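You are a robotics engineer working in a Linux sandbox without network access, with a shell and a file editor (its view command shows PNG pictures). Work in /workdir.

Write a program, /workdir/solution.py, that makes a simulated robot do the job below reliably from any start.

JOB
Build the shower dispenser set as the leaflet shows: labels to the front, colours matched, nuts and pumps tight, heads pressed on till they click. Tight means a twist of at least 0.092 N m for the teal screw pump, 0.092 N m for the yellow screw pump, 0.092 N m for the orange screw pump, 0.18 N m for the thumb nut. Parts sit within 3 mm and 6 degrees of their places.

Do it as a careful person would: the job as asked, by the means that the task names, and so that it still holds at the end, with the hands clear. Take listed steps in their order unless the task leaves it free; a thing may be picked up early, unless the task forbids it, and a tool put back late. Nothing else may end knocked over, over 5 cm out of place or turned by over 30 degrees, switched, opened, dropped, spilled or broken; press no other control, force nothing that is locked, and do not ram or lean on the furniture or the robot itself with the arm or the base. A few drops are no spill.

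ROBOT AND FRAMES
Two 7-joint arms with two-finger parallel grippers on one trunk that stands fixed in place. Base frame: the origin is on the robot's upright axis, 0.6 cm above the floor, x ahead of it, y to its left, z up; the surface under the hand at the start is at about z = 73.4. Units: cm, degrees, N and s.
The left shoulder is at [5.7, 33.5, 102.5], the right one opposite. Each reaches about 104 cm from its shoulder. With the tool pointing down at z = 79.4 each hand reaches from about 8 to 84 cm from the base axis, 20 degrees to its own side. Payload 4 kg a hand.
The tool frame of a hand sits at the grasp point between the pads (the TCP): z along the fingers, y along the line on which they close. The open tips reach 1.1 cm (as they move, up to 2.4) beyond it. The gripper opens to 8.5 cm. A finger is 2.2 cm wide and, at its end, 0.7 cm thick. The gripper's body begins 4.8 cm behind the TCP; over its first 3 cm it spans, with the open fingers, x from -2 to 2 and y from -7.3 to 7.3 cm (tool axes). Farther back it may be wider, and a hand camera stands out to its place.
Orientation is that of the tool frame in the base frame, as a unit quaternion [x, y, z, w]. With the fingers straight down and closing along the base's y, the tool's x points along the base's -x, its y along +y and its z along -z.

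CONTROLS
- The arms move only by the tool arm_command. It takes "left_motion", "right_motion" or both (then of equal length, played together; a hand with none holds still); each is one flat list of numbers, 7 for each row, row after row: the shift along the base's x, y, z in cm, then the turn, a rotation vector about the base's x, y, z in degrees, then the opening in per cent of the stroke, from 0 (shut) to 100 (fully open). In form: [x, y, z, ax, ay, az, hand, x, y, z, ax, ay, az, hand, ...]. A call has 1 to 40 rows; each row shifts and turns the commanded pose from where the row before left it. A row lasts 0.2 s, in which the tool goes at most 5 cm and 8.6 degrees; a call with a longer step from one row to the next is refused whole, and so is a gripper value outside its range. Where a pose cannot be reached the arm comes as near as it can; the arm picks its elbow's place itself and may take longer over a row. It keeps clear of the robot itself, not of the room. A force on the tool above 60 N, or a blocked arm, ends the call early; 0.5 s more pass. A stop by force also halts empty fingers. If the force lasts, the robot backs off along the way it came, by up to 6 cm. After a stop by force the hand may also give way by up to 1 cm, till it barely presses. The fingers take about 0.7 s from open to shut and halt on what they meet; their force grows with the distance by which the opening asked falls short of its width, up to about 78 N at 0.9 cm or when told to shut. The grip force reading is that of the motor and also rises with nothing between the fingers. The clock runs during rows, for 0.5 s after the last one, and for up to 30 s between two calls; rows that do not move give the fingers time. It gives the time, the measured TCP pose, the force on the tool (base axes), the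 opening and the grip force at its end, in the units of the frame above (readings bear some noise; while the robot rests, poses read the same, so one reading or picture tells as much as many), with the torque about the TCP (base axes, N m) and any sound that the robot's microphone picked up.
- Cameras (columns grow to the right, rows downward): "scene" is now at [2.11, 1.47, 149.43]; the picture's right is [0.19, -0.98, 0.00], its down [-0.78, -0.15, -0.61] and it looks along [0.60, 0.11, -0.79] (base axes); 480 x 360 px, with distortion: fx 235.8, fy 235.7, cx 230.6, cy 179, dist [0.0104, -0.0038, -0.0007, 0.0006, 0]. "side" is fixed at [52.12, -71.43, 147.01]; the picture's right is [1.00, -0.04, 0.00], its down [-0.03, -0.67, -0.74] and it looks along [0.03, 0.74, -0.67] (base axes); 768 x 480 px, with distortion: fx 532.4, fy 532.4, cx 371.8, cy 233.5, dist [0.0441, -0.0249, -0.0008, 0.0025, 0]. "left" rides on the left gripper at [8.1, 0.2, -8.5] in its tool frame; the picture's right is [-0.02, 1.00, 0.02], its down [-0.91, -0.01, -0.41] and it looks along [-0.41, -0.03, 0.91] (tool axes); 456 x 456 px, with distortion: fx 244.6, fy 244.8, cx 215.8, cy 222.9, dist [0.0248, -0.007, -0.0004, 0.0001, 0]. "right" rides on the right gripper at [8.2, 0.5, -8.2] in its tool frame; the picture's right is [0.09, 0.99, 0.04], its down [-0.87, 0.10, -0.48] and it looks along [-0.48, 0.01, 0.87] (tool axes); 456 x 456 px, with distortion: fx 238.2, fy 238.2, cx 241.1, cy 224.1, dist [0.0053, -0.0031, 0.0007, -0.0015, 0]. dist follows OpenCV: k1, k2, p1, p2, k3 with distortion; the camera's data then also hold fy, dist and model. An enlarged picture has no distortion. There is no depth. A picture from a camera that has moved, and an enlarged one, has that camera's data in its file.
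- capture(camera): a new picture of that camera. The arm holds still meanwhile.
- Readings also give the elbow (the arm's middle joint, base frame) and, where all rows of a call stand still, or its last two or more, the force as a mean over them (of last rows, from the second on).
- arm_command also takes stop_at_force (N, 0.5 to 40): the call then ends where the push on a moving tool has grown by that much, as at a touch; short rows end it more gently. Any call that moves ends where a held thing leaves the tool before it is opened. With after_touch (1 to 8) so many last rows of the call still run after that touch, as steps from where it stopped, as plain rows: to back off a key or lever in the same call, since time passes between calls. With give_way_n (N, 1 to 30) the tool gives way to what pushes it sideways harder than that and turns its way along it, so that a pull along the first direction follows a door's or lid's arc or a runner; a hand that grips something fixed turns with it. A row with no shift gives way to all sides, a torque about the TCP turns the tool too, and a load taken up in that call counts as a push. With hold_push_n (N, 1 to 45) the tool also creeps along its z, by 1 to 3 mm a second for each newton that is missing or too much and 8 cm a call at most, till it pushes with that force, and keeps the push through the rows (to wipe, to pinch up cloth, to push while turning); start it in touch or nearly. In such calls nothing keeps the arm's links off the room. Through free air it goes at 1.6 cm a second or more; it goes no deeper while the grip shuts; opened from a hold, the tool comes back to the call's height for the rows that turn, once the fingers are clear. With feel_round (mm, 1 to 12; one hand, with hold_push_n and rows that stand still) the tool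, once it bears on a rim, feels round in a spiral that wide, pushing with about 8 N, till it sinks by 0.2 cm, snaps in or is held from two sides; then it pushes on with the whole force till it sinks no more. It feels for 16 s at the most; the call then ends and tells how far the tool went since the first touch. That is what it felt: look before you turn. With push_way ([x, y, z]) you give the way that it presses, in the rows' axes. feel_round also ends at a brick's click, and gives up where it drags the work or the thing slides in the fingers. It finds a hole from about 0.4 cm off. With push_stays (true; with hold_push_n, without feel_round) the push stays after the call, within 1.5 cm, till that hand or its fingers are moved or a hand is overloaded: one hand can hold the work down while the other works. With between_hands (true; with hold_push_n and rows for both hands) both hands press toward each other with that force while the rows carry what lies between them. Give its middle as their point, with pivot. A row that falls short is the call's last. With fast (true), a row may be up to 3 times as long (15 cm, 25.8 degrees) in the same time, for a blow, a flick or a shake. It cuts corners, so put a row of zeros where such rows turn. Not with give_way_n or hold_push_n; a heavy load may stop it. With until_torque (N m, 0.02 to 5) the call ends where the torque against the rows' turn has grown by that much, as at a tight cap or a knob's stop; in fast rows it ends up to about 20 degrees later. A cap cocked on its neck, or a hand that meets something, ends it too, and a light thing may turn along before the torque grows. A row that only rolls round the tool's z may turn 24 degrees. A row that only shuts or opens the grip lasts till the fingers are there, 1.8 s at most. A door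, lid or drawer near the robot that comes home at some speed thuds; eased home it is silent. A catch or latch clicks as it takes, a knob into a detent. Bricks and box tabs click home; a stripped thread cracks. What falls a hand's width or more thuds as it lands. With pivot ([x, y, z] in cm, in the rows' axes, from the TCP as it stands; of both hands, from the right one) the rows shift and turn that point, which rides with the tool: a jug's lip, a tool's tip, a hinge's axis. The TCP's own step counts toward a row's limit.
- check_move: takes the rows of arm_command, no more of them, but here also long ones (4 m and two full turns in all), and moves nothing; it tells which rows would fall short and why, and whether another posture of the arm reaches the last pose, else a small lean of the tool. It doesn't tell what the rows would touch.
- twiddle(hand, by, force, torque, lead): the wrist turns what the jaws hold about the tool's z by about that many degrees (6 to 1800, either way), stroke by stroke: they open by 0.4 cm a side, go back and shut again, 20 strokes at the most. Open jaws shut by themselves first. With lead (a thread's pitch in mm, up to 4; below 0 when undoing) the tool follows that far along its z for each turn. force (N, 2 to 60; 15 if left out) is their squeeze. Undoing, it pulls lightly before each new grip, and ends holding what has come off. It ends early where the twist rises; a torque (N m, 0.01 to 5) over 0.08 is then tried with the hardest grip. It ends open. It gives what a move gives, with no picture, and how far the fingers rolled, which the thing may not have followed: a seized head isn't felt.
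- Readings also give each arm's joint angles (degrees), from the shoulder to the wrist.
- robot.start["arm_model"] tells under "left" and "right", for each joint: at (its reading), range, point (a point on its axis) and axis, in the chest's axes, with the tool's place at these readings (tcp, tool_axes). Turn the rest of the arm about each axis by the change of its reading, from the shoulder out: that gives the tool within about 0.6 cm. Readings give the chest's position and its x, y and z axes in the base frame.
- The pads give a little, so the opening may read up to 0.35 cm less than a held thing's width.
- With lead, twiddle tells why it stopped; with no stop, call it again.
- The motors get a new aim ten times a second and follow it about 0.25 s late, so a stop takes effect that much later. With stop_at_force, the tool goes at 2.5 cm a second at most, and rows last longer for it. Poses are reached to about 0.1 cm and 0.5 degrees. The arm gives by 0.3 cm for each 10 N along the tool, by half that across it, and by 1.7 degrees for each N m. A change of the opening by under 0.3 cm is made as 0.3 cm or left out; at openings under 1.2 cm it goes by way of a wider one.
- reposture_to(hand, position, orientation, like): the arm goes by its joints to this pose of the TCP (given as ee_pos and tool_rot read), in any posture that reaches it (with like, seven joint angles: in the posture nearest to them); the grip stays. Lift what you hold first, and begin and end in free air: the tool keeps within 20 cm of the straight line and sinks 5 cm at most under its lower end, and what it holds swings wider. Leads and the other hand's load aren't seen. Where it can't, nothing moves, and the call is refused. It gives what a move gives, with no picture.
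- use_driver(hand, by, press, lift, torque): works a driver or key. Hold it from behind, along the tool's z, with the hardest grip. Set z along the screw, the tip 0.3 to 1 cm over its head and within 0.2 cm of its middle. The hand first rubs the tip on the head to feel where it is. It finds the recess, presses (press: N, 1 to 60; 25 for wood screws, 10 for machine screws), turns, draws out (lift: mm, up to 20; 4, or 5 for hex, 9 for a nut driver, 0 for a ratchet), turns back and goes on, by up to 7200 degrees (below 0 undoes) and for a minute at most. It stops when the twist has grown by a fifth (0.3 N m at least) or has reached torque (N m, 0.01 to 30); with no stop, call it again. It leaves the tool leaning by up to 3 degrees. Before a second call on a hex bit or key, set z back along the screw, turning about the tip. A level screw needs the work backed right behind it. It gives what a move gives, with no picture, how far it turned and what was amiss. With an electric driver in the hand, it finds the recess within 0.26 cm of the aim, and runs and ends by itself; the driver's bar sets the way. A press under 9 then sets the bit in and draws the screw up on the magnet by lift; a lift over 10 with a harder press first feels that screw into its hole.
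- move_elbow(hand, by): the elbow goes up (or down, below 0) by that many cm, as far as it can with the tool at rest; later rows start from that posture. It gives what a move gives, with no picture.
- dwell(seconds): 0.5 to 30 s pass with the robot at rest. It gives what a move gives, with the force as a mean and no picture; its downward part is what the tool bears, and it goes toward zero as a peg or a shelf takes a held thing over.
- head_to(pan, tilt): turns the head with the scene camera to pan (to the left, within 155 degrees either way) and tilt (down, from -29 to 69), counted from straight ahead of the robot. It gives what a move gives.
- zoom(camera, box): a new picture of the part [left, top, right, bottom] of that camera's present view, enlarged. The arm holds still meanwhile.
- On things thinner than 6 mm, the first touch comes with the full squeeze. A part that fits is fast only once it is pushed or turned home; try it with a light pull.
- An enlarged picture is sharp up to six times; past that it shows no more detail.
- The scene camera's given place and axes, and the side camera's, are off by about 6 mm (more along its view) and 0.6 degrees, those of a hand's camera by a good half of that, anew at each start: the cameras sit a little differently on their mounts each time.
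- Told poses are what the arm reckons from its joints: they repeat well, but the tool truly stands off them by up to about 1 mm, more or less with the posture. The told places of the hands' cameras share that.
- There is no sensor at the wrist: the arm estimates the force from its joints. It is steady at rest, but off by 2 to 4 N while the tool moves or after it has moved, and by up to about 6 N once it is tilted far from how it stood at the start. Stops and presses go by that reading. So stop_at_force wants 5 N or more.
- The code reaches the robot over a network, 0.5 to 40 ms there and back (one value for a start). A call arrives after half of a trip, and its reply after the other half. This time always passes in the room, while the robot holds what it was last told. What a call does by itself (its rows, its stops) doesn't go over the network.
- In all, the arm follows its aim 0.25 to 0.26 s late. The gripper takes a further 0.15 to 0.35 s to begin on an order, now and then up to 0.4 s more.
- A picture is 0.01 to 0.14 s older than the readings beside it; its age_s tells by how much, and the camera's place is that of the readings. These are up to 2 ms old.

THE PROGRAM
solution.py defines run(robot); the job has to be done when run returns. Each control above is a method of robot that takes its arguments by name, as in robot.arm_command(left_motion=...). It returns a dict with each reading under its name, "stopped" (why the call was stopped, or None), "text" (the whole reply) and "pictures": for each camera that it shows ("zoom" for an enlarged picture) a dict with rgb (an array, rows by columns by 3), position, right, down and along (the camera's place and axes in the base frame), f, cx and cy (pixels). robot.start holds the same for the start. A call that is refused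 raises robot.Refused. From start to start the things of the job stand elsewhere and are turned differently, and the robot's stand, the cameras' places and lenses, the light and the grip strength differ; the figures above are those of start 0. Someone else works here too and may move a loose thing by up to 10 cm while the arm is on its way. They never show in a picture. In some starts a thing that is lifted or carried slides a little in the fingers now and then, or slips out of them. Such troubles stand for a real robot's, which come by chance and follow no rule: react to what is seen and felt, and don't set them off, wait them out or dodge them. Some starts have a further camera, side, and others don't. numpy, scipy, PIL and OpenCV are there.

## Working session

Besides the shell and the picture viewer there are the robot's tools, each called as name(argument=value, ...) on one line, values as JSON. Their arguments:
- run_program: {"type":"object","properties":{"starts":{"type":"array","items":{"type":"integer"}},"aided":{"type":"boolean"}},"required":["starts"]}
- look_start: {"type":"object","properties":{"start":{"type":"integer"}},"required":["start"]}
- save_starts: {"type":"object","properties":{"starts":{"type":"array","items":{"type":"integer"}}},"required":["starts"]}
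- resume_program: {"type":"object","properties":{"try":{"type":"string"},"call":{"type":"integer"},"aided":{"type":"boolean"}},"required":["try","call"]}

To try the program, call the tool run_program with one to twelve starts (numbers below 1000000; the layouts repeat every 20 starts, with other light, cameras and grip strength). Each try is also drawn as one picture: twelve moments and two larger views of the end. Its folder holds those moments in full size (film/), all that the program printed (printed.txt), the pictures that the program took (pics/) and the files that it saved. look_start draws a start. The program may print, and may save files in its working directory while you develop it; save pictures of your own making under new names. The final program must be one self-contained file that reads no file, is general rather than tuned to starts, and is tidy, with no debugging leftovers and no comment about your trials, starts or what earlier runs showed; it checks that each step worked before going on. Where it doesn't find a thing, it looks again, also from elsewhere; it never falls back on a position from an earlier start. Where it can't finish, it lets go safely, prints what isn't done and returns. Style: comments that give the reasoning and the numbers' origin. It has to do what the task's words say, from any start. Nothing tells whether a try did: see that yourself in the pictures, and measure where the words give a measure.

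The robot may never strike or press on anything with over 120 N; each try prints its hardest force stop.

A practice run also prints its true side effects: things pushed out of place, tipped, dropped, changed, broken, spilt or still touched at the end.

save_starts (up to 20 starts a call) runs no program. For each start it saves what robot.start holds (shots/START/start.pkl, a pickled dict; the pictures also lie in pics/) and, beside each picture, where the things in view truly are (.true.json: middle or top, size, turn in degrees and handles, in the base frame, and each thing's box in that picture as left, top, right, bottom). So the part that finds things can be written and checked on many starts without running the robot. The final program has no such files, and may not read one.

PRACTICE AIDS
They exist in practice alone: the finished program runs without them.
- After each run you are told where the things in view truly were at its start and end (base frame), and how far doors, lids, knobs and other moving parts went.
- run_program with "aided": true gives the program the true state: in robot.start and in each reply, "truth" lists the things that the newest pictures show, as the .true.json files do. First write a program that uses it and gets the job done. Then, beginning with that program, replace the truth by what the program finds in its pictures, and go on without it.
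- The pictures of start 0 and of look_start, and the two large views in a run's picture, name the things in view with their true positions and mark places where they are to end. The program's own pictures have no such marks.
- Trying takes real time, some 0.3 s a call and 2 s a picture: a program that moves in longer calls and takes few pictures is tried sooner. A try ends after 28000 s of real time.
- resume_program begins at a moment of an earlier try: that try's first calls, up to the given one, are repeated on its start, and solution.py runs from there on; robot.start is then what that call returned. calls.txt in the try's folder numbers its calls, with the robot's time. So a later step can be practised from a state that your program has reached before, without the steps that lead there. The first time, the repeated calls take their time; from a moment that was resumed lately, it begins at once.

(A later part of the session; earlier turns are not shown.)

```bash
cd /workdir && cat src/h_job.py
```

```text
# ---------------------------------------------------------------- the job

class Job(Lookout):
    def __init__(self, robot):
        super().__init__(robot)
        self.last_seen = np.array([50.0, 0, 0])

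    def pick(self, part, grasp):
        bench, arm = self.bench, grasp.arm
        hold, part.tried = part.body.pose.inv() @ grasp.tool, (*part.tried, grasp.tool)
        self.travel(arm, bench.cruising(arm, grasp.tool))
        if arm.opening < STROKE:
            arm.grip(STROKE)
        self.look(arm, part, 2.0, 12)
        tool = part.body.pose @ hold
        over = part.body.corners[:, 2].max() + 0.4 - lowest_tip(tool, grasp.width)
        arm.move(arm.drawn_in(tool.raised(over + 0.5)))
        self.look(arm, part, 0.5, 3)
        tool = bench.off_floor(part.body.pose @ hold, grasp.width, part.body)
        arm.grip(grasp.width + grasp.spare)
        arm.settle(arm.drawn_in(tool.raised(over)), 0.1)
        # The force reading drifts while the arm moves, so a first stop may be a false one.
        if not (arm.feel_to(tool, 0.5) or arm.feel_to(tool, 0.2)):
            if arm.pose.p[2] - tool.p[2] > 0.35:
                raise Setback("a finger met something on the way down")
            tool = tool.at_height(arm.pose.p[2] + 0.1)
        arm.settle(tool, 0.06)
        arm.grip(0)
        if abs(arm.width - grasp.width) > min(0.3, 0.7 * grasp.width):
            raise Setback("the fingers did not close on it squarely")
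        arm.load, arm.source, part.body = part.body.at(arm.pose.inv() @ part.body.pose), part.body.pose, None
        if not arm.feel_to(arm.pose.raised(part.kind.lift_at(arm.source)), 0.5, 15):
            self.let_go(arm, part)
            raise Setback("it did not come up")

    def see_load(self, arm, kind):
        """See how the part sits in the fingers now. Returns whether it was seen."""
        load, spin = arm.load, 2 * bool(kind.period)
        view = self.view_of(arm, load, arm.pose(load.around(0.8))).from_tool()
        still, share = align(load, [view], [0.2, 0.2, 0.05, 1, 2, spin, 0], [0, 0, 1.5])
        # Between the pads it can slide two ways and pitch. One picture tells that less exactly, so it has to be evident.
        slid, slid_share = best_of(align(still, [view], [far, 0.1, far, 1, 16 * far, spin, 0], [0, 0, 1.5]) for far in (0.5, 1.3))
        if max(share, slid_share) > 0.3:
            arm.load = slid if slid_share > share + 0.08 else still
        return max(share, slid_share) > 0.3

    def see_stand(self, arm, kind, seat):
        """See exactly where the stand is from the hand that is about to put something into it.

        The parts in it have some play; an enlarged view of the seat makes the one that matters count the most.
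        """
        stand, radius = self.bench.stand, abs(kind.shape.corners[:, 0]).max() + 1.5
        near_seat = stand(seat.p + lattice((-radius, radius), (-radius, radius), (-1.5, 1.5)))
        views = [self.view_of(arm, stand), self.view_of(arm, stand, near_seat)]
        still, share = align(stand, views, [0.3, 0.3, 0, 0, 0, 0, 0])
        moved, moved_share = align(stand, views, [2, 2, 0, 0, 0, 8, 0], stand(seat.p))
        if max(share, moved_share) < 0.3:
            raise Setback("the stand has moved")
        self.bench.stand = moved if moved_share > share + 0.06 else still

    def seat_pose(self, seat):
        stand = self.bench.stand
        return Pose(stand(seat.p), stand.pose.R @ seat.R)

    def let_go(self, arm, part, by=0.9):
        part.body, arm.load = arm.load.at(arm.pose @ arm.load.pose), None
        arm.grip(max(arm.width + by, 1.3))

    def withdraw(self, arm, body):
        rise = body.corners[:, 2].max() + 1.2 - lowest_tip(arm.pose, arm.width)
        arm.feel_to(arm.drawn_in(arm.pose.raised(rise)), 0.5, 15)

    def set_down(self, arm, part, place):
        def aim():
            return self.bench.off_floor(place @ arm.load.pose.inv(), arm.width, arm.load.at(place))

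        lift = part.kind.lift_at(place)
        self.travel(arm, aim().raised(lift + 1))
        self.see_load(arm, part.kind)
        arm.move(aim().raised(lift - 0.5), step=1)
        arm.settle(aim().raised(lift - 0.5))
        arm.feel_to(aim().raised(0.05), 0.15, 8)
        self.let_go(arm, part, 1.5)
        self.withdraw(arm, part.body)
        part.body = part.body.at(place)

    def put_back(self, arm, part):
        """Set the load down where it came from or, if that has failed, at the easiest free place."""
        place, arm.source = arm.source, None
        if place is None:
            places = self.bench.free_places(part, arm.load.at(arm.pose @ arm.load.pose), int(part.kind is PUMP))
            place = min(places, key=lambda place: strain(arm, place @ arm.load.pose.inv(), 3))
        self.set_down(arm, part, place)

    def fetch(self, part, seats):
        """Take up the part so that it can go into one of the seats, setting it down on the way if need be."""
        bench, kind = self.bench, part.kind
        for _ in range(6):
            level, goals = upset(part.body.pose) * (kind is not PUMP), [self.seat_pose(seat) for seat in seats]
            if level or (kind is FLASK and not self.read_label(part)):
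                grasp = bench.plan_move(part, bench.free_places(part, part.body, max(level - 1, 0)), False)
            else:
                grasp = bench.plan_move(part, goals, True)
            self.pick(part, grasp)
            if grasp.goal in goals:
                return grasp.arm, seats[goals.index(grasp.goal)]
            self.set_down(grasp.arm, part, grasp.goal)
        raise Setback("it does not come to lie so that it can be put in")

    def aim(self, arm, seat):
        """The tool pose that has the load in its seat."""
        return self.seat_pose(seat) @ arm.load.pose.inv()

    def insert(self, arm, part, seat):
        kind, above = part.kind, seat.raised(part.kind.entry + 0.4)
        self.travel(arm, self.aim(arm, above).raised(1.1))
        for _ in range(2):
            if not self.see_load(arm, kind):
                raise Setback("it has shifted too far in the fingers")
            self.see_stand(arm, kind, seat)
            arm.move(self.aim(arm, above), step=1)
            arm.settle(self.aim(arm, above))
            if self.press_on(arm, self.aim(arm, seat)) if kind is HEAD else self.lower(arm, kind, seat.raised(kind.drop)):
                self.let_go(arm, part, 0.5 if kind is GRID else 0.9)
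                part.body, part.turned = part.body.at(self.seat_pose(seat)), 0.0
                return
            arm.feel_to(arm.pose.at_height(self.aim(arm, above).p[2] + 1.1), 0.5, 20)
        raise Setback("it does not go in")

    def lower(self, arm, kind, seat):
        """Feel the part down into its seat; where it lands on a rim, try a little to each side. Returns whether it is in."""
        if kind is PUMP and arm.feel_to(self.aim(arm, seat).raised(1.8), 0.5):
            arm.settle(self.aim(arm, seat).raised(1.8))
        # The seats leave about 0.1 cm of play, and the aim is good to about as much.
        nudges = [np.zeros(3)] * 2 + [0.13 * heading(angle) for angle in (0, 180, 120, 300, 240, 60)]
        for k, nudge in enumerate(nudges):
            if k == 1:
                self.see_load(arm, kind)
            aim = self.aim(arm, seat).moved(nudge)
            if k > 1:
                arm.settle(aim.at_height(arm.pose.p[2] + 0.2))
            # A screw part is set right down on its thread.
            arm.feel_to(aim.raised(-0.3 if kind.lead else 0.03), 0.12, 9 if k else 6)
            if arm.pose.p[2] - aim.p[2] < 0.25:
                return True
        return False

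    def press_on(self, arm, aim):
        """Press a head onto its stem. Returns whether it clicked."""
        arm.feel_to(aim, 0.1, 5)
        start, sent, clicked = arm.pose.p, np.zeros(3), False
        # A push fit takes up to 36 N, and the reading may be 6 N off. The arm gives by about 0.7 cm for each 10 N.
        while not clicked and arm.reading("contact_force")[2] < 44 and sent[2] > -6:
            shift = np.r_[aim.p[:2] - arm.pose.p[:2], -0.4]
            reply = arm.send([np.r_[shift, 0, 0, 0] / 2] * 2)
            sent, clicked = sent + shift, "snap" in reply.get("heard", "")
            if reply["stopped"]:
                return clicked
        arm.send([np.r_[arm.pose.p - start - sent, 0, 0, 0] / 5] * 5)
        return clicked

    def screw(self, part, at_hand):
        """Turn the part home in strokes. Returns the arm that did it."""
        kind, home = part.kind, part.body.pose
        travel, needed = part.body.size * kind.drop, 360 * kind.drop / kind.lead
        grasp, stroke = self.bench.plan_screwing(part, at_hand)
        arm, leaning = grasp.arm, grasp.tool.tilt < 179

        def height(turned):
            return travel * max(0, 1 - turned / needed)

        start = grasp.tool.raised(height(part.turned))
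        if arm is at_hand and not leaning and arm.pose.tilt > 177:
            arm.move(start)
        else:
            if at_hand:
                self.withdraw(at_hand, part.body.at(home.raised(travel)))
            self.travel(arm, arm.drawn_in(start.at_height(part.body.corners[:, 2].max() + 3.7)))
            arm.grip(grasp.width + 1.2)
            if not (arm.feel_to(start) or arm.feel_to(start)):
                raise Setback("a finger met something on the way down")
        idle, twists = [], [0.0]
        # The thread may need up to a turn to catch, and the pads may slip on the way.
        for _ in range(int((max(needed - part.turned, 0) + 720) / stroke) + 5):
            arm.settle(grasp.tool.raised(height(part.turned)), 0.06, 2)
            idle.append(arm.twist)
            arm.grip(grasp.width - 0.35)
            axis = home.p if leaning else arm.pose.p
            went, brisk = 0.0, min(stroke, needed - 100 - part.turned)
            if brisk > 5:
                went = -arm.swivel(axis, -brisk, height(part.turned + brisk) - height(part.turned), until_torque=0.5)
            if part.turned + went < needed - 110 or went > stroke - 40:
                arm.grip(grasp.width + 0.8)
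            else:
                more, twist = self.nip_up(arm, axis, stroke - went, grasp.width, np.mean(idle) + kind.tight + 0.3)
                went += more
                twists.append(twist - np.mean(idle))
            part.turned += went
            if np.mean(twists[-2:]) > kind.tight + 0.09:
                return arm
            idle.append(arm.twist)
            arm.swivel(axis, went)
        raise Setback("it does not get tight")

    def nip_up(self, arm, axis, room, width, enough):
        """Turn on slowly till the twist reads `enough` or the pads slip, and let go. Returns the angle and the reading.

        The hand presses down meanwhile, or the stand would turn on the table. After each move the
        twist reads off by another 0.09 N m or so; hence the mean of three steps counts.
        """
        press = np.array([0, 0, -0.6, 0, 0, 0])     # about 9 N
        arm.send([press])
        went = -arm.swivel(axis, 15 - room, pace=10, until_torque=0.3)
        if arm.link.now["stopped"]:                 # a stop also takes the press off
            arm.send([press])
        arm.grip(0)
        twists = []
        while len(twists) < 8 and max(twists, default=-np.inf) < enough:
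            went -= arm.swivel(axis, -2)
            twists.append(arm.twist)
        arm.grip(width + 0.8)
        arm.send([-press])
        return went, max(np.mean(twists[k:k + 3]) for k in range(max(1, len(twists) - 2)))

    def sits(self, part, place, slack=0.0):
        """Whether the part is in its seat, within what the job allows, or no more than `slack` above it."""
        seat, pose = self.seat_pose(Pose(place)), part.body.pose
        off = pose.p - seat.p
        return norm(off[:2]) < 0.3 and -0.3 < off[2] < 0.28 + slack and angle_between(seat, pose, part.kind.period) < 6

    def check(self, arm, part, place):
        """Look at the part and the stand from two sides, or from three if in doubt."""
        bench, seat = self.bench, self.bench.stand.pose.inv() @ part.body.pose
        seat.p = np.array(place)
        arm.move(bench.cruising(arm, arm.pose))
        arm.grip(STROKE)
        options = [pose for _, pose in self.viewpoints(part.body.pose.p, (12, 7, 2), [arm])]
        front = bench.stand.pose.R[:, 1] * -0.4 * (part.kind is FLASK)
        wide, close = [], []
        for _ in range(3):
            wide.append(self.view_of(arm, bench.stand, bench.stand.around(0.5)))
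            close.append(self.view_of(arm, part.body, part.body.around(1.0)))
            if len(close) > 1:
                self.refit_stand(wide)
                part.body, share = align(part.body.at(self.seat_pose(seat)), close,
                                         [0.4, 0.4, 0.6, 3, 3, 4 * bool(part.kind.period), 0])
                if part.kind is FLASK:
                    votes = sum(self.label_votes(part, view) for view in close)
                    if votes[0] < -0.2 or votes[1:].max() > max(0.2, votes[0]):
                        raise Setback("its label is not at the front")
                if share > 0.35 and self.sits(part, place):
                    return
            if len(close) < 3 and options:
                def merit(pose):
                    eye = pose(arm.mount.p)
                    return (min(12, *(norm(eye - view.pose.p) for view in close)) + front @ eye
                            - abs(arm.roll(pose) - arm.roll_now) / 100)
                self.travel(arm, max(options, key=merit))
        raise Setback("it does not sit right")

    def install(self, part, place):
        kind, arm = part.kind, None
        if part.body is None or part in self.doubtful:
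            self.find(part, self.last_seen, self.seat_pose(Pose(place)))
        self.last_seen = part.body.pose.p
        in_place = self.sits(part, place, kind.drop * bool(kind.lead))
        if in_place and kind is FLASK:
            in_place = self.read_label(part) and abs(wrap(part.body.pose.yaw - self.bench.stand.pose.yaw)) < 45
        if in_place:
            part.body = part.body.at(self.seat_pose(Pose(place)))
        else:
            period = 360 if kind is FLASK else kind.period or 30
            arm, seat = self.fetch(part, [upright(place, yaw) for yaw in range(0, 360, period)])
            self.insert(arm, part, seat)
        self.last_seen = part.body.pose.p
        if kind.lead:
            arm = self.screw(part, arm)
        if arm:
            self.withdraw(arm, part.body)
        self.check(arm or next(self.go_round(part.body.pose.p, (7, 12), np.zeros(3))), part, place)
        stand = self.bench.stand
        self.bench.stand = Body(stand.shape.holding(kind.shape, np.array(place)), stand.pose, stand.size)
        self.bench.things.remove(part)

    def steps(self):
        """The parts and their places on the stand, in the leaflet's order."""
        row = list(zip(self.order, (-PITCH, 0, PITCH)))
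        return [("drip dish", (0, DISH_Y, PLATE)), ("bamboo grid", (0, DISH_Y, PLATE + DISH_FLOOR)),
                *((f"{colour} flask", (x, ROW_Y, PLATE)) for colour, x in row),
                ("lock bar", (0, ROW_Y, BAR_SEAT)),
                ("first thumb nut", (-POST_X, ROW_Y, BAR_SEAT + BAR_THICK)),
                ("second thumb nut", (POST_X, ROW_Y, BAR_SEAT + BAR_THICK)),
                *((f"{colour} pump", (x, ROW_Y, PUMP_SEAT)) for colour, x in row),
                *((f"{colour} head", (x, ROW_Y, HEAD_SEAT)) for colour, x in row)]

    def clear_hands(self, part):
        """Put back what is held, and lift the open fingers out of whatever they are at."""
        for arm in self.arms:
            if arm.load is not None:
                self.put_back(arm, part)
            if arm.opening < min(arm.width + 0.3, STROKE):
                arm.grip(max(arm.width + 0.8, 1.3))
            if arm.pose.p[2] < self.bench.table + HEADROOM:
                arm.feel_to(arm.drawn_in(arm.pose.raised(3)), 0.5, 25)

    def persist(self, part, place):
        """Install the part; after a setback, take stock of the table and try again."""
        for attempt in range(8):
            try:
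                if attempt:
                    self.clear_hands(part)
                    self.doubtful.add(part)
                    self.survey()
                return self.install(part, place)
            except Setback as setback:
                print(f"{part.name}: {setback}")
                if isinstance(setback, Slip):
                    self.last_seen = setback.place
        raise Setback(f"the {part.name} could not be fitted")

    def get_ready(self):
        """Calibrate the cameras and find everything; if that fails, look again with the head turned another way."""
        for self.pan in (10, -5, 25, 10):
            try:
                for arm in self.arms:
                    self.calibrate(arm)
                return self.survey()
            except Setback as setback:
                print(setback)
        raise Setback("the things could not be made out")

    def unfitted(self):
        names = [name for name, _ in self.steps()] if self.order else self.things
        return [self.things[name] for name in names if self.things[name] in self.bench.things and self.things[name].kind.holds]

    def stand_back(self):
        """Put down what is still held, and take both hands away from the work."""
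        for _ in range(3):
            try:
                self.clear_hands(next(iter(self.unfitted()), None))
                for arm in self.arms:
                    self.park(arm)
                return
            except Setback as setback:
                print(setback)


def run(robot):
    job = Job(robot)
    try:
        job.get_ready()
        for name, place in job.steps():
            job.persist(job.things[name], place)
    except Exception as trouble:        # whatever it is, the hands must end safely
        print(f"Giving up: {trouble}")
    job.stand_back()
    left = [part.name for part in job.unfitted()]
    print("Not fitted: " + ", ".join(left) if left else "The set is built.")
```

```bash
cd /workdir && cat src/f_plan.py
```

```text
# ---------------------------------------------------------------- the parts and the bench

@dataclasses.dataclass
class Hold:
    """A way to grip a part, from any side round the line on which the fingers close."""
    point: tuple            # between the pads
    yaws: tuple             # of the tool; at 0 the fingers close along the part's y. None: they close along its z
    width: float
    depth: float = 0.6      # how far the finger tips go past the point, coming from the part's top
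    cost: float = 0.0


@dataclasses.dataclass(eq=False)
class Kind:
    """How a kind of thing lies about, and is taken and put in; lengths are in its own frame."""
    shape: Shape
    period: float           # degrees after which its outline is the same again; 0 if it is round
    lies: tuple = ()        # rotation vectors: the ways in which it can rest, other than upright
    perch: float = 0.0      # how high over the table its lowest point is, as it is laid out
    holds: tuple = ()
    makeshifts: tuple = ()  # further holds, only good for moving it about the table
    entry: float = 0.0      # how far it travels down after it first meets its seat
    lift: float = 2.0       # how far it has to go straight up when it is taken
    drop: float = 0.0       # how far above its seat it is let go
    lead: float = 0.0       # of its thread, which begins `drop` above the seat
    tight: float = 0.0      # the twist that the job asks for, N m

    def lift_at(self, pose):
        return 2.0 if upset(pose) else self.lift


ENDWISE, ANY_WAY = (0, 180), range(0, 360, 15)
# A flat part that lies on its face is raised on end, a little past upright, and tips onto its feet from there.
FLIPS = ((0, 80, 0), (0, -80, 0), (0, 180, 0))

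STAND = Kind(stand_shape(), 360)
RACK = Kind(rack_shape(), 180)
REST = Kind(rest_shape(), 180)
LEAFLET = Kind(leaflet_shape(), 360)
CARTON = Kind(carton_shape(), 360, ((0, 90, 0), (0, -90, 0), (-90, 0, 0)))
# No finger fits between the dish and the pockets, so the dish is held by its front wall.
DISH = Kind(dish_shape(), 180, FLIPS, entry=0.4,
            holds=(*(Hold((0, y, 0.95), ENDWISE, 0.29, 0.43) for y in (-1.985, 1.985)),
                   *(Hold((x, 0, 0.7), ENDWISE, 4.24, 0.5, 2) for x in (-7, 7))))
# The grid ends nearly flush in the dish, whose walls guide it over the last few millimetres.
GRID = Kind(grid_shape(), 180, FLIPS, entry=1.0, drop=0.5,
            holds=tuple(Hold((x, 0, 1.05), ENDWISE, 3.44, 0.33, abs(x) / 2) for x in (0, -6.7, 6.7)))
FLASK = Kind(flask_shape(), 90, ((90, 0, 0),), entry=2.6, lift=3.0,
             holds=(Hold((0, 0, 7.3), (0, 90, 180, 270), 4.4, 1.3), Hold((0, 0, 10.0), ANY_WAY, 2.33, 0.85, 1.5)),
             makeshifts=(Hold((0, 0, 3.5), (0, 90, 180, 270), 4.4, cost=2),))
# The bar is held where the finger tips can pass between two flasks.
BAR = Kind(bar_shape(), 180, perch=REST_TOP, entry=1.9,
           holds=tuple(Hold((x, 0, 0.25), ENDWISE, 3.84, 0.5) for x in (-PITCH / 2, PITCH / 2)),
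           makeshifts=tuple(Hold((x, 0, 0.25), ENDWISE, 3.84, 0.5, 2) for x in (-9, 0, 9)))
NUT = Kind(nut_shape(), 0, ((90, 0, 0),), entry=1.05, drop=0.6, lead=0.1, tight=0.18,
           holds=(Hold((0, 0, 0.7), ANY_WAY, 2.38, 0.5),), makeshifts=(Hold((0, 0, 0.58), None, 1.16, cost=1),))
PUMP = Kind(pump_shape(), 0, ((82, 0, 0),), RACK_TOP - TUBE, entry=TUBE + 1.3, lift=TUBE + 1.0, drop=0.75, lead=0.3,
            tight=0.092, holds=(Hold((0, 0, 0.9), ANY_WAY, 2.86, 0.65),),
            makeshifts=(Hold((0, 0, 2.9), ANY_WAY, 0.78, cost=2), Hold((0, 0, -1.3), ANY_WAY, 1.1, cost=2),
                        *(Hold((0, 0, z), ANY_WAY, 0.44, cost=-z) for z in (-4, -7))))
# A head on its side rests on the tip of its spout, which then dips by 13 degrees; it is righted gripped from back to tip.
HEAD = Kind(head_shape(), 360, (*(turn_of(turn((13, 0, 0)) @ turn((0, y, 0))) for y in (90, -90)), (0, 180, 0)), entry=0.9,
            holds=(Hold((0, 0, 1.0), (90, 270, 70, 110, 250, 290), 2.1, 0.75),),
            makeshifts=(Hold((0, -1.08, 1.3), (5, -5, 175, 185), 4.3, 1.05, 1),
                        Hold((0, -1.08, 1.3), (13, -13, 167, 193), 4.3, 1.05, 3), Hold((0, 0, 0.92), None, 1.83, cost=1),
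                        Hold((0, -2.6, 1.37), None, 0.49, cost=2), Hold((0, -2.6, 1.37), (90, 270), 0.66, cost=2)))

HEADROOM = 17.5         # cm over the table: the finished set, the tallest loose thing, is about 15 cm high


@dataclasses.dataclass(eq=False)
class Thing:
    name: str
    kind: Kind
    paint: str
    body: Body = None       # None while it is in a hand or lost
    turned: float = 0.0     # degrees by which it has been screwed on
    tried: tuple = ()       # tool poses at which a hand has gone for it; a further try had better be a different one


@dataclasses.dataclass
class Grasp:
    arm: Arm
    tool: Pose
    width: float
    cost: float = 0.0
    goal: Pose = None
    spare: float = 0.0      # how much wider than the part the fingers are opened


def upset(pose):
    """0 for a thing that stands upright, 1 on its side, 2 on its head."""
    return int(np.searchsorted([25, 135], pose.tilt))


def pinch_pose(point, yaw, lean, depth, width):
    """The tool pose that has the point between the pads and the lowest finger corner `depth` under it.

    The tool leans about its closing line; a pad's corners have a radius of 0.5 cm, 0.6 cm off its middle.
    """
    axes = tool_pose(point, yaw, -lean * heading(yaw + 90))
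    fingers, sine, cosine = axes.R[:, 2], abs(np.sin(np.radians(lean))), np.cos(np.radians(lean))
    if cosine < 0.49:       # from the side or from below: only a fallen thing is taken so
        return axes.moved((0.7 - tip_reach(width)) * fingers)
    beyond = (depth - 0.6 * sine - 0.5 * (1 - cosine)) / cosine
    return axes.moved((beyond - tip_reach(width)) * fingers + 0.6 * fingers * [1, 1, 0])


def lowest_tip(tool, width):
    across, closing, along = np.moveaxis(abs(tool.R[..., 2, :]), -1, 0)
    return tool.p[..., 2] - (tip_reach(width) - 0.5) * along - 0.6 * across - 0.5 - (width / 2 + 0.7) * closing


@functools.cache
def holds_of(kind, size, makeshifts):
    """All ways to grip a part: tool poses in its frame, widths and costs."""
    ways = [(Pose(size * np.array(hold.point), turn((0 if hold.yaws else 90, 0, 0)))
             @ pinch_pose((0, 0, 0), yaw, lean, size * hold.depth, size * hold.width), size * hold.width, hold.cost)
            for hold in kind.holds + kind.makeshifts * makeshifts for yaw in hold.yaws or ENDWISE
            for lean in np.arange(-180, 180, 7.5)]
    tools, widths, costs = zip(*ways)
    return stacked(tools), np.array(widths), np.array(costs)


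def strain(arm, tools, rise):
    """A cost that grows as the tool leans or comes near the arm's limits, here or `rise` higher; infinite beyond them."""
    lean, askew = 180 - tools.tilt, abs(tools.R[..., 2, 1])
    slack = np.minimum(arm.slack(tools), arm.slack(tools.raised(rise)))
    cost = (0.5 * (lean > 1) + lean / 20 + 8 * askew + np.maximum(0, 3 - slack) / 6
            + np.maximum(0, abs(arm.roll(tools) - 180) - 110) / 40)
    return np.where(arm.can_reach(tools) & arm.can_reach(tools.raised(rise)) & (lean < 63) & (askew < 0.6), cost, np.inf)


class Bench:
    """Where everything is believed to be, and what that leaves free for the arms."""

    def __init__(self, arms, things):
        self.arms, self.things = arms, things
        self.table = 74.0       # its height: about as stated, till the stand has been measured
        self.top = None         # an outline within which there surely is table
        self.stand = None       # with the solids of all that has been built into it

    def bodies(self, but=None):
        known = [self.stand, *(thing.body for thing in self.things)]
        return [body for body in known if body is not None and body is not but]

    def room(self, points, but=None):
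        """The distance from each point to the nearest thing."""
        return np.min([body.distance(points) for body in self.bodies(but)], 0)

    def feet(self, area, perch, step, but=None):
        """Places in the area on which something may rest: at this height over the table or, if None, on any level face."""
        spots = lattice(*(np.arange(low, high, step) for low, high in area), [self.table + (perch or 0)])
        places = [spots]
        for body in self.bodies(but) if perch is None else ():
            local = body.local(spots)[:, :2]
            for low, high in body.shape.boxes * bool(body.pose.tilt < 5):
                face = spots[((low[:2] < local) & (local < high[:2])).all(1)] * [1, 1, 0] + body(high)[2] * UP
                places.append(face[body.distance(face + 0.5 * UP) > 0.3])
        return np.vstack(places)

    def in_sight(self, points, eye, but):
        return ~np.any([body.hides(points, eye, 0.3) for body in self.bodies(but)], 0)

    def clearance(self, tools, width, load=None, but=None):
        """For each tool pose, the least gap (5 cm at most) of the hand and its load to the things around."""
        balls = hand_balls(round(width, 1))
        if load is not None:
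            edges = load.shape.samples[::8]
            balls = np.vstack([balls, np.column_stack([load(edges[:, :3]), abs(edges[:, 9])])])
        centres = np.array([tool(balls[:, :3]) for tool in tools])
        radii = np.broadcast_to(balls[:, 3], centres.shape[:2])
        # Only the finger tips and the load may come near the table.
        gaps = np.where(radii > 0.8, centres[..., 2] - radii - self.table, 5.0)
        for body in self.bodies(but):
            corners = body.corners
            near = np.maximum(corners.min(0) - centres, centres - corners.max(0)).max(2) < radii + 5
            if near.any():
                gaps[near] = np.minimum(gaps[near], body.distance(centres[near]) - radii[near])
        return np.minimum(gaps.min(1), 5.0)

    def inside_top(self, points):
        """How far inside the known part of the table each point lies."""
        return np.array([cv2.pointPolygonTest(self.top, point[:2].tolist(), True) for point in points])

    def cruising(self, arm, pose, height=HEADROOM):
        """The pose raised till the fingers and their load are at least this high over the table."""
        hang = 2.6 if arm.load is None else max(2.6, pose.p[2] - pose(arm.load.corners)[:, 2].min())
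        return arm.drawn_in(pose.at_height(max(pose.p[2], self.table + height + hang)))

    def ways(self, arm, end):
        """Lists of poses that take the arm up, across and down to the end pose; low and straight ways come first."""
        # A load is carried no higher than it has to be: a fall from low down does no harm.
        heights = [4.5, 9.0, 14.3] * (arm.load is not None) + [HEADROOM + extra for extra in (0, 5, 10, 16)]
        detours = [(0, np.zeros(3)), *((share, by * heading(angle)) for share, by in ((0.5, 9), (1, 10), (0.01, 11), (0.5, 18))
                                       for angle in range(0, 360, 45))]
        for height, (share, aside) in sorted(itertools.product(heights, detours), key=lambda o: o[0] + 0.4 * norm(o[1][1])):
            way = [self.cruising(arm, arm.pose, height), self.cruising(arm, end, height), end]
            if share:
                across = list(arm.legs(way))[1]
                way.insert(1, across[int(share * (len(across) - 1))].moved(aside))
            yield [b for a, b in zip([arm.pose] + way, way) if norm(step_between(a, b)) > 0.01] or [end]

    def route(self, arm, end):
        """The first way to the end pose that keeps 2 cm from everything, or else the one that comes nearest to that."""
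        best = (-np.inf, None)
        for way in self.ways(arm, end):
            path = stacked([pose for leg in arm.legs(way, 2.0) for pose in leg])
            room = arm.slack(path).min() + 0.6
            if arm.load is not None:
                inside = self.inside_top(path.p)
                room = min(room, inside.min() + 2 - min(0, inside[0], inside[-1]))
            if room < best[0]:
                continue
            gaps = self.clearance(path, arm.width, arm.load)
            # Near its ends, a way can't have much more room than they have.
            near_ends = [gaps[k] - 0.1 - 0.25 * abs(gaps[k]) + norm(path.p - path.p[k]) / 8 for k in (0, -1)]
            room = min(room, (gaps - np.minimum(2.0, np.min(near_ends, 0))).min())
            if room > 0:
                return way
            if gaps.min() > min(0.1, gaps[0] - 0.1, gaps[-1] - 0.1):
                best = max(best, (room, way), key=lambda option: option[0])
        if best[1] is None:
            raise Setback(f"the {arm.side} arm has no free way")
        return best[1]

    def off_floor(self, tools, widths, body):
        """The tool poses, raised where the finger tips would scrape what the body lies on. The bar's rest is open."""
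        floor = self.table if body.shape is BAR.shape else max(self.table, body.foot)
        return tools.raised(np.maximum(0, floor + 0.12 - lowest_tip(tools, widths)))

    def cramping(self, tool, width, rise, but):
        """A cost for lack of room round a grasp and on the way up from it; infinite if there is none."""
        gaps = self.clearance([tool.raised(by) for by in (0, 1.3, 1.3 + rise / 2, 1.3 + rise)], width, but=but)
        # At the grasp itself the tips are always close over whatever the part rests on.
        return np.inf if gaps.min() < 0.02 else max(0, 1.5 - gaps[1:].min())

    def plan(self, part, pose, goals, seated):
        """The easiest grasp with which one arm can take the part from the pose to one of the goals, or None."""
        kind, body = part.kind, part.body
        entry, drop = (kind.entry, kind.drop) if seated else (2.0, 0.0)
        holds, widths, costs = holds_of(kind, body.size, not seated)
        tools = self.off_floor(pose @ holds, widths, body.at(pose))
        repeats = sum((norm(tools.p - tried.p) < 1.5) & (norm(norm(tools.R - tried.R)) < 0.6) for tried in part.tried)
        taking = costs + repeats + np.array([strain(arm, tools, kind.lift_at(pose) + 1) for arm in self.arms])
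        usable = np.isfinite(taking).any(0)
        tools, widths, taking = tools[usable], widths[usable], taking[:, usable]
        ends = stacked(goals)[None] @ (pose.inv() @ tools)[:, None]
        totals = taking[..., None] + np.array([strain(arm, ends, entry + 1.5) for arm in self.arms])
        totals += norm(stacked(goals).p - pose.p) / 40 * (not seated)

        @functools.cache
        def cramping_to_take(k):
            balls = hand_balls(round(widths[k], 1))
            gaps = body.at(pose).distance(tools[k](balls[:, :3])) - balls[:, 3]
            if gaps[balls[:, 3] > 0.8].min() < 0.1:     # the part itself is in the hand's way
                return np.inf, 0
            return min((2 * self.cramping(tools[k], widths[k] + spare, 7, body) + cost, spare) for spare, cost in ((2.0, 0), (0.7, 4)))

        best = Grasp(None, None, 0, np.inf)
        for a, k, g in zip(*np.unravel_index(np.argsort(totals, None, "stable")[:3000], totals.shape)):
            if totals[a, k, g] >= best.cost - 0.1:
                break
            cost, spare = cramping_to_take(k)
            cost += totals[a, k, g]
            if cost < best.cost - 0.1:
                cost += self.cramping(ends[k, g].raised(drop), widths[k] + 0.3, entry, body)
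                if cost < best.cost:
                    best = Grasp(self.arms[a], tools[k], widths[k], cost, goals[g], spare)
        return best if best.arm else None

    def free_places(self, part, body, level):
        """Poses, upset to this level, in which the part's body could be set down: at roomy spots nearby, in easy reach."""
        spots = lattice(range(100), range(-60, 80), [self.table + 0.5])
        room = np.minimum(self.inside_top(spots) + 1, self.room(spots, body))

        def room_at(points):
            return sample(room.reshape(100, -1), points[:, 1::-1] + [60, 0]).min()

        above = Pose(spots + 20 * UP, np.broadcast_to(FINGERS_DOWN, (len(spots), 3, 3)))
        merit = np.minimum(room, 7) + np.clip(np.min([arm.slack(above) for arm in self.arms], 0), -20, 6) / 3
        merit = np.where(room < 2.5, -np.inf, merit - norm(spots - body.pose.p) / 25)
        lies = [lie for lie in map(turn, ((0, 0, 0), *part.kind.lies)) if upset(Pose(R=lie)) == level]
        places = []
        for _ in range(8):
            spot = spots[merit.argmax()]
            merit[norm(spots - spot) < 8] = -np.inf
            for lie, yaw in itertools.product(lies, range(0, 360, 30)):
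                there = body.at(Pose(R=turn(yaw * UP) @ lie))
                there = there.at(there.pose.moved(spot - there.corners.mean(0))).put_on(self.table)
                if room_at(there(there.shape.samples[:, :3])) > 1.5:
                    places.append(there.pose)
        if not places:
            raise Setback("there is no room to set it down")
        return places

    def plan_move(self, part, goals, seated):
        """The next move toward one of the goals: straight there or, if that is hard, to a free place first."""
        best = self.plan(part, part.body.pose, goals, seated)
        level = upset(part.body.pose)
        # A pump cannot stand on the table.
        if (best is None or best.cost > 5 + 6 * level) and (part.kind is not PUMP or level):
            for place in self.free_places(part, part.body, level):
                first = self.plan(part, part.body.pose, [place], False)
                if first and (best is None or first.cost + 3 < best.cost):
                    second = self.plan(part, place, goals, seated)
                    first.cost += 3 + (second.cost if second else np.inf)
                    if first.cost < (best.cost if best else np.inf):
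                        best = first
        if best is None:
            raise Setback("neither arm can take it there")
        return best

    def plan_screwing(self, part, at_hand):
        """The grasp at the start of a stroke round the part's axis, and the stroke's angle."""
        body, hold = part.body, part.kind.holds[0]
        axis, width, options = body(hold.point), body.size * hold.width, []
        for lean, arm in itertools.product((0, -4, -8, -12, -17, -23), self.arms):
            behind = bearing(axis - arm.shoulder)
            tools = [pinch_pose(axis, behind + roll, lean, body.size * hold.depth, width) for roll in range(310, 49, -10)]
            good = (self.clearance(tools, width + 1.0, but=body) > 0.1) & arm.can_reach(stacked(tools).raised(2))
            for is_good, run in itertools.groupby(zip(good, tools), key=lambda pair: pair[0]):
                run = [tool for _, tool in run]
                if is_good and len(run) > 4:
                    cost = bool(lean) + abs(lean) / 10 + 30 / len(run) + 0.5 * (arm is not at_hand)
                    options.append((Grasp(arm, run[0], width, cost + max(0, 1 - arm.slack(run[0]))), 10 * (len(run) - 1)))
        if not options:
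            raise Setback("neither arm has room to turn it")
        return min(options, key=lambda option: option[0].cost)
```

```bash
cd /workdir && cat src/g_look.py
```

```text
# ---------------------------------------------------------------- looking about

COLOURS = ("teal", "yellow", "orange")
AREA = ((20, 105), (-55, 80))       # in x and y: all of the table ahead that an arm can come near


def sliding(kind, pose, shift, degrees):
    """The doubt about a thing at rest: it can only have slid and turned, though the bar may lie askew on its rest."""
    askew = kind is BAR
    return [shift, shift, 0.3 * askew, 3 * askew, 3 * askew, degrees * bool(kind.period or upset(pose)), 0]


def oddness(kind, pose):
    """What to take off the score of a fit in this pose. A flat part looks much the same either way up, but seldom flips."""
    if kind.lies is FLIPS:
        return 0.1 * upset(pose)
    return float(kind in (FLASK, PUMP) and upset(pose) == 2)


def plainest(kind, pose):
    """Of the poses in which the thing looks the same, the one that is nearest to one of its lies."""
    if kind in (NUT, BAR) and pose.tilt > 90:
        pose = pose @ Pose(R=turn((180, 0, 0)))
    spins = [pose @ upright((0, 0, 0), spin) for spin in range(0, 360 if upset(pose) == 1 else 1, kind.period or 1)]
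    return max(spins, key=lambda spun: spun.R[2, 1])


def best_of(rated_bodies):
    return max(rated_bodies, key=lambda pair: pair[1], default=(None, 0.0))


class Lookout:
    """Moves the cameras about and keeps the bench up to date."""

    def __init__(self, robot):
        self.link = Link(robot)
        self.arms = [Arm(self.link, side) for side in ("left", "right")]

        def coloured(name, kind):
            return [Thing(f"{colour} {name}", kind, colour) for colour in COLOURS]

        # Big things come first: what they explain in a picture can't be mistaken for a small thing.
        things = [Thing("leaflet", LEAFLET, "white"), Thing("carton", CARTON, "purple"), *coloured("flask", FLASK),
                  Thing("rack", RACK, "wood"), *coloured("pump", PUMP), Thing("bamboo grid", GRID, "wood"),
                  Thing("drip dish", DISH, "white"), Thing("lock bar", BAR, "grey"), *coloured("head", HEAD),
                  Thing("first thumb nut", NUT, "brass"), Thing("second thumb nut", NUT, "brass"),
                  Thing("rest", REST, "wood")]
        self.things = {thing.name: thing for thing in things}
        self.bench = Bench(self.arms, things)
        self.doubtful = set()       # things that need a close look before they are touched
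        self.order = None           # the colours from left to right
        self.pad_views = {}
        self.pan = 10               # of the head

    def cruise(self, arm, pose):
        if arm.load is None and arm.wound_up:
            arm.unwind(self.bench.table + 37)       # it may sink by 5 cm, and the leaflet is 28 cm high
        arm.move(*self.bench.route(arm, pose), step=ROW_CM if arm.load is None else 2.0)

    def park(self, arm):
        if norm(arm.pose.p - arm.rest.p) > 2:
            self.cruise(arm, arm.rest)

    def travel(self, arm, pose):
        for other in self.arms:
            if other is not arm:
                self.park(other)
        self.cruise(arm, pose)

    def calibrate(self, arm):
        """Find where the hand's camera really sits, from how it sees the finger pads."""
        arm.grip(STROKE)
        # The pads are dark: they stand out best over the table, but something dark may lie behind them.
        for pose in (arm.pose, arm.rest, tool_pose((45, 40 * arm.sign, 104), 90 * arm.sign)):
            if norm(pose.p - arm.pose.p) > 1:
                self.travel(arm, pose)
            width = arm.width
            views = [arm.photo(arm.pose(lattice((-1.7, 1.7), side * (width / 2 + np.array([-0.7, 1.3])),
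                                                tip_reach(width) + np.array([-4.3, 0.5])))).from_tool() for side in (-1, 1)]
            pads, share = align(Body(pads_shape(width), Pose()), views, [0.8] * 6 + [0])
            if share > 0.65:
                self.pad_views[arm] = views
                return arm.correct_camera(pads.pose.inv(), views)
        raise Setback(f"the {arm.side} camera does not see its fingers")

    def view_of(self, arm, body, points=None):
        """A picture of the hand's camera, with all that may hide the body in it."""
        view = arm.photo(points)
        view.screens = [*self.bench.bodies(body), Body(hand_shape(view.width), view.tool)]
        if arm.load is not None and body is not arm.load:
            view.screens.append(arm.load.at(view.tool @ arm.load.pose))
        return view

    def tell_colours(self, views):
        x, y, width, depth = cv2.boundingRect(self.bench.top)
        spots = lattice(range(x, x + width), range(y, y + depth), [self.bench.table])
        spots = spots[self.bench.inside_top(spots) > -3]
        if sum(view.shows(spots).sum() for view in views) < 20:
            spots = views[0].on_level(lattice(*[range(8, min(views[0].rgb.shape[:2]), 16)] * 2, [0])[:, :2], self.bench.table)
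        table_rgb = median_colour(views, spots)
        for view in views:
            view.paints = Paints(view.rgb, table_rgb)

    def viewpoints(self, point, offsets, arms=None):
        """Pairs of an arm and a clear tool pose from which its camera sees the point, so many cm off to the side."""
        for offset, arm, yaw in itertools.product(offsets, arms or self.arms, range(0, 360, 20)):
            pose = tool_pose(point + (arm.mount.p[0] - offset) * heading(yaw), yaw).at_height(self.bench.table + HEADROOM + 2.6)
            if arm.can_reach(pose) and self.bench.clearance([pose], STROKE)[0] > 3:
                yield arm, pose

    def go_round(self, point, offsets, side, arms=None, body=None):
        """Take a hand's camera to three viewpoints far apart, one of them near `side`; yields the arm at each.

        If a body is given, nothing else is to hide it from there.
        """
        options = list(self.viewpoints(point, offsets, arms)) or list(self.viewpoints(point, (22, 28), arms))
        if not options:
            raise Setback("neither arm can come near enough to look")
        if body is not None:
            seen = [self.bench.in_sight(body(body.shape.core), pose(arm.mount.p), body).mean() for arm, pose in options]
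            options = [option for option, share in zip(options, seen) if share >= 0.8 * max(seen)]
        arm = max(self.arms, key=lambda arm: sum(other is arm for other, _ in options))
        poses = [pose for other, pose in options if other is arm]
        eyes = np.array([pose(arm.mount.p) for pose in poses])
        chosen = [np.argmin(norm(eyes - side))]
        for _ in range(2):
            chosen.append(np.argmax(np.min([norm(eyes - eyes[k]) for k in chosen], 0)))
        for k in sorted(chosen, key=lambda k: arm.roll(poses[k]), reverse=bool(arm.roll_now > 180)):
            self.travel(arm, poses[k])
            if arm.opening < STROKE:
                arm.grip(STROKE)
            yield arm

    def overview(self):
        """The whole table from the head, put together from six enlarged pictures."""
        for arm in self.arms:
            self.park(arm)
        self.link.call("head_to", pan=self.pan, tilt=52)
        size = np.array(self.link.robot.start["pictures"]["scene"]["rgb"].shape[1::-1]) - 1.0
        pictures = [enlarge(self.link, "scene", size * (x, y), 0.17 * size) for y in (0.335, 0.665) for x in (0.171, 0.5, 0.829)]
        view = mosaic([View(picture, told_pose(picture)) for picture in pictures])
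        view.paints = Paints(view.rgb, median_colour([view], lattice(range(45, 80, 2), range(-25, 50, 2), [self.bench.table])))
        return view

    def locate(self, thing, body, span, views, doubt, area=AREA, perch=0.0):
        """Fits of the body, with their scores, at the few places where it is likeliest to be."""
        feet = functools.partial(self.bench.feet, area, perch, but=thing.body)
        guesses = likeliest(level_guesses(body, span, thing.paint, views, feet), 15 // len(views), thing.kind.period)
        return [rated(body.at(pose), views, doubt, thing.paint) for pose in guesses]

    def locate_lying(self, thing, views, fallen, area=AREA):
        """The same for a loose thing, either as it is laid out or in all the ways in which it may have fallen."""
        kind, fits = thing.kind, []
        size = 1.0 if kind is CARTON else self.bench.stand.size
        for lie in ((0, 0, 0),) * (kind is not PUMP or not fallen) + kind.lies * fallen:
            body = Body(kind.shape, Pose(R=turn(lie)), size)
            doubt = np.maximum(sliding(kind, body.pose, 1.3, 12), [0, 0, 0.2 * (len(views) > 1), 0, 0, 0, 0])
            fits += self.locate(thing, body, 360 if upset(body.pose) == 1 else kind.period, views, doubt,
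                                area, None if fallen and kind is not CARTON else size * kind.perch)
        return [(body, score - oddness(kind, body.pose)) for body, score in fits]

    def measure_stand(self):
        """Fit the stand from close by with both hands' cameras, and those to it. Returns the views.

        That also gives the table's height and the size of the whole set.
        """
        stand = self.bench.stand
        by_arm = {arm: [self.view_of(arm, stand, stand.around(1.5)) for offsets in ((17, 12), (2, 6))
                        for _ in self.go_round(stand.pose.p, offsets, stand([0, -20, 30]), [arm])]
                  for arm in self.arms if any(self.viewpoints(stand.pose.p, [6], [arm]))}
        views = sum(by_arm.values(), [])
        stand, share = align(stand, views, [1.8, 1.8, 1.3, 0, 0, 4, 0.06]) if views else (stand, 0)
        if share < 0.3:
            raise Setback("the stand is not where the head's camera saw it")
        self.bench.stand, corrections = adjust_cameras(stand, [(self.pad_views[arm], by_arm[arm]) for arm in by_arm])
        self.bench.table = self.bench.stand.pose.p[2]
        for arm, correction in zip(by_arm, corrections):
            arm.correct_camera(correction, self.pad_views[arm] + by_arm[arm])
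        return views

    def refit_stand(self, views):
        stand, share = align(self.bench.stand, views, [1.8, 1.8, 0, 0, 0, 10, 0])
        if share < 0.3:
            raise Setback("the stand has moved")
        self.bench.stand = stand

    def survey(self):
        """Find the stand and every loose thing, or see that they are still where they were."""
        bench, leaflet, view = self.bench, self.things["leaflet"], self.overview()
        first = self.order is None
        if first:
            # The leaflet's board faces the robot and rises at 59 degrees. Nothing else stands as high as the hands travel.
            board = Body(LEAFLET.shape, upright(bench.table * UP, -150) @ Pose(R=turn((59, 0, 0))), 1.07)
            leaflet.body, _ = best_of(self.locate(leaflet, board, 120, [view], [3, 3, 0, 0, 0, 8, 0.09]))
            bench.stand = Body(STAND.shape, Pose(bench.table * UP), 1.02)
        doubt = [1.5, 1.5, 0, 0, 0, 8, 0.08]
        stand, score = best_of([*self.locate(Thing("stand", STAND, "black"), bench.stand, 360, [view], doubt),
                                rated(bench.stand, [view], doubt, "black")])
        if score < 0.2 or leaflet.body is None:
            raise Setback("the stand or the leaflet is not in sight")
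        if first:
            bench.stand = stand
            close_views = self.measure_stand()
        else:
            bench.stand = bench.stand.at(stand.pose)
            self.refit_stand([self.view_of(arm, bench.stand, bench.stand.around(1.5))
                              for arm in self.go_round(stand.pose.p, (17, 10, 2), np.zeros(3))])
        # The stand is now known well enough to correct the place of the head's camera by it.
        seen, _ = align(bench.stand, [view], [2.5, 2.5, 1.5, 0, 0, 2, 0])
        view.pose = bench.stand.pose @ seen.pose.inv() @ view.pose
        leaflet.body, _ = align(leaflet.body.put_on(bench.table), [view], [3, 3, 0, 0, 0, 3, 0.04])
        self.take_stock(view, [thing for thing in bench.things if thing.kind not in (LEAFLET, REST)], first)
        if first:
            if bar := self.things["lock bar"].body:
                self.things["rest"].body = Body(REST.shape, upright(bar.pose.p, bar.pose.yaw).at_height(bench.table), bar.size)
            feet = [body.corners[:, :2] for body in bench.bodies(self.things["carton"].body) if body is not leaflet.body]
            bench.top = cv2.convexHull(np.vstack(feet).astype(np.float32))
            self.read_order(view.behind(bench.bodies(leaflet.body)), close_views)

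    def take_stock(self, view, things, first):
        """Keep the things that the view shows where they were, and search it for the others."""
        for thing in things:
            if thing.body is not None:
                body, score = rated(thing.body, [view.behind(self.bench.bodies(thing.body))],
                                    sliding(thing.kind, thing.body.pose, 0.7, 4), thing.paint)
                thing.body = body if score > 0.4 else None
        for thing in things:
            if thing.body is None:
                views, least = [view.behind(self.bench.bodies())], 0.2 if thing in self.doubtful else 0.3
                body, score = best_of(self.locate_lying(thing, views, False))
                if not first or score < 0.5 or thing.kind is CARTON:
                    self.doubtful.add(thing)
                    body, score = best_of([(body, score + 0.05), *self.locate_lying(thing, views, True)])
                thing.body = body if score > least else None

    def read_order(self, overview, stand_views):
        """The colours' order, from the leaflet's view from above, its fourth step, and the strips on the pockets."""
        self.tell_colours(stand_views)
        printed = [[(6.15 + 3.35 * k, 5.8, 0), (13.2 + 1.47 * k, 21.9 - 0.3 * k, 0)] for k in range(3)]
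        strips = [self.bench.stand(lattice(x + np.linspace(-2, 2, 9), [ROW_Y - 2.65], [2.9])) for x in (-PITCH, 0, PITCH)]

        def evidence(k, colour):
            return (painted(overview, colour, self.things["leaflet"].body(printed[k])).sum()
                    + max(painted(view.behind([self.bench.stand]), colour, strips[k]).mean() for view in stand_views))

        self.order = max(itertools.permutations(COLOURS), key=lambda order: sum(map(evidence, range(3), order)))

    def recognise(self, part, views, region, seat):
        """The part's body as it lies in these views of a region, in whatever way and on whatever thing, and its score."""
        bench, kind = self.bench, part.kind
        for thing in bench.things:      # the fingers may have to pass close by these
            if thing is not part and thing.body is not None and thing.body.distance(region.mean(0)[None])[0] < 8:
                body, score = rated(thing.body, [view.behind([screen for screen in view.screens if screen is not thing.body])
                                                 for view in views], sliding(thing.kind, thing.body.pose, 0.8, 3), thing.paint)
                if score > 0.2:
                    thing.body.pose = body.pose
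        area, seated = list(zip(region.min(0)[:2], region.max(0)[:2])), Body(kind.shape, seat, bench.stand.size)
        fits = self.locate_lying(part, views, True, area) + (self.locate_lying(part, views, False, area) if kind.perch else [])
        axes = [*(np.arange(low, high, 0.5) for low, high in area), bench.table + np.arange(0.5, 16, 0.5)]
        cells = np.stack(np.meshgrid(*axes), -1)
        free = bench.room(cells.reshape(-1, 3), part.body).reshape(cells.shape[:3]) > 0.6
        middles = painted_spots(part.paint, views, cells, free)
        if fits and all(norm(best_of(fits)[0].middle - middle) > 1 for middle in middles):
            middles.append(best_of(fits)[0].middle)
        loose = [rated(seated.at(pose), views, [1, 1, 1, 15, 15, 15, 0], part.paint) for middle in middles
                 for pose in likeliest(tumbled_guesses(seated, kind.lies, part.paint, views, middle), 5, kind.period)]
        loose += [rated(body, views, [0.3, 0.3, 0.5, 20, 20, 20, 0], part.paint)
                  for body, _ in (best_of(fits), best_of(loose)) if body is not None]
        if all(low < at < high for at, (low, high) in zip(seat.p, area)):
            loose.append(rated(seated, views, [0.4, 0.4, 1, 6, 6, 6, 0], part.paint))
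        # A free fit always finds a few more edges than one that has to lie flat.
        fits += [(body, score - 0.06 - oddness(kind, body.pose)) for body, score in loose]

        def rests(body):
            edges = body.shape.samples
            gaps = np.minimum(bench.room(body(edges[:, :3]), part.body), body(edges[:, :3])[:, 2] - bench.table)
            # The models of the rack and of the seats have no holes.
            sunk = gaps.min() < -0.5 and kind is not PUMP and norm(body.pose.p - seat.p) > 2
            return not sunk and (gaps - abs(edges[:, 9])).min() < 0.5 + kind.perch

        return best_of(fit for fit in fits if rests(fit[0]))

    def inspect(self, part, region, seat, least):
        """Look at a region from three sides. Returns the part's body as it lies there, or None if it scores too low."""
        place = np.r_[region.mean(0)[:2], self.bench.table]
        if not any(self.viewpoints(place, [22])):
            return None
        views = [self.view_of(arm, part.body, region) for arm in self.go_round(place, (16, 11, 6), np.zeros(3), body=part.body)]
        self.tell_colours(views)
        body, score = self.recognise(part, views, region, seat)
        return body.at(plainest(part.kind, body.pose)).put_on(max(body.foot, self.bench.table)) if score > least else None

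    def find(self, part, last_seen, seat):
        """Make sure how the part lies: look where it is believed to be, where it was last, and then all over the table."""
        x, y, width, depth = cv2.boundingRect(self.bench.top)
        spots = lattice(range(x + 6, x + width + 6, 22), range(y, y + depth + 11, 22), [self.bench.table])
        last_seen = np.r_[last_seen[:2], self.bench.table]
        for spot in (None, last_seen, *spots[np.argsort(norm(spots - last_seen))]):
            if spot is not None:
                part.body = self.inspect(part, spot + lattice((-13, 13), (-13, 13), [0]), seat, 0.2)
            if part.body is not None:
                part.body = self.inspect(part, part.body.around(3), seat, 0.33)
            if part.body is not None:
                self.doubtful.discard(part)
                return
        raise Setback("it is nowhere to be seen")

    def faces_shown(self, flask, eye, shows):
        """For the front of a flask and the faces on from it: points on a label's upper half, points just above it,
        and how well they show.
        """
        for k in range(4):
            face = flask.at(flask.pose @ upright((0, 0, 0), 90 * k))
            on, above = (face(lattice(np.linspace(-1.1, 1.1, 5), [-2.21], zs)) for zs in (np.linspace(5.6, 7.2, 5), (7.9, 8.2)))
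            facing = face.pose.R[:, 1] @ unit(on.mean(0) - eye)
            on, above = on[shows(on)], above[shows(above)]
            # The gloss hides the colour at flat angles.
            yield on, above, facing * (facing > 0.22 and len(on) >= 10 and len(above) >= 3)

    def label_votes(self, part, view):
        """For each face of a flask: above 0 if the view shows the white label on it, below 0 if the flask's colour."""
        self.tell_colours([view])

        def paleness(on, above):
            there, own = (view.paints.tint(view.project(points)) for points in (on, above))
            # A bare face has over 0.8 of the tint that it has higher up, a label under 0.6.
            return np.clip((0.7 * own - there) @ own / 0.015, -1, 1)

        return np.array([facing and facing * paleness(on, above)
                         for on, above, facing in self.faces_shown(part.body, view.pose.p, view.shows)])

    def read_label(self, part):
        """Look round a flask till its label's face is known, and make that its front. Returns whether that worked."""
        votes, options = np.zeros(4), list(self.viewpoints(part.body.pose.p, (12, 19, 26)))

        def gain(option):
            arm, pose = option
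            eye = pose(arm.mount.p)
            faces = self.faces_shown(part.body, eye, lambda points: self.bench.in_sight(points, eye, part.body))
            return np.minimum([facing for _, _, facing in faces], 0.4) @ (votes > -0.15) * (1 - norm(pose.p - arm.pose.p) / 600)

        for _ in range(4):
            if not options or gain(best := max(options, key=gain)) == 0:
                break
            options.remove(best)
            arm, pose = best
            self.travel(arm, pose)
            arm.grip(STROKE)
            votes += self.label_votes(part, self.look(arm, part, 1.5, 10))
            if votes.max() > 0.15 or (np.sort(votes)[2] < -0.15 and votes.max() >= 0):
                part.body = part.body.at(part.body.pose @ upright((0, 0, 0), 90 * votes.argmax()))
                return True
        return False

    def look(self, arm, part, shift, degrees):
        """See that the part is about where it was, and where exactly."""
        region = part.body.around(shift)
        if part.kind is PUMP and not upset(part.body.pose):
            region[:, 2] = np.maximum(region[:, 2], part.body.pose.p[2])      # its tube is out of sight
        view = self.view_of(arm, part.body, region)
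        body, share = align(part.body, [view], sliding(part.kind, part.body.pose, shift, degrees))
        part.body = body if share > 0.38 else None
        if part.body is None:
            raise Setback("it is no longer where it was")
        return view
```

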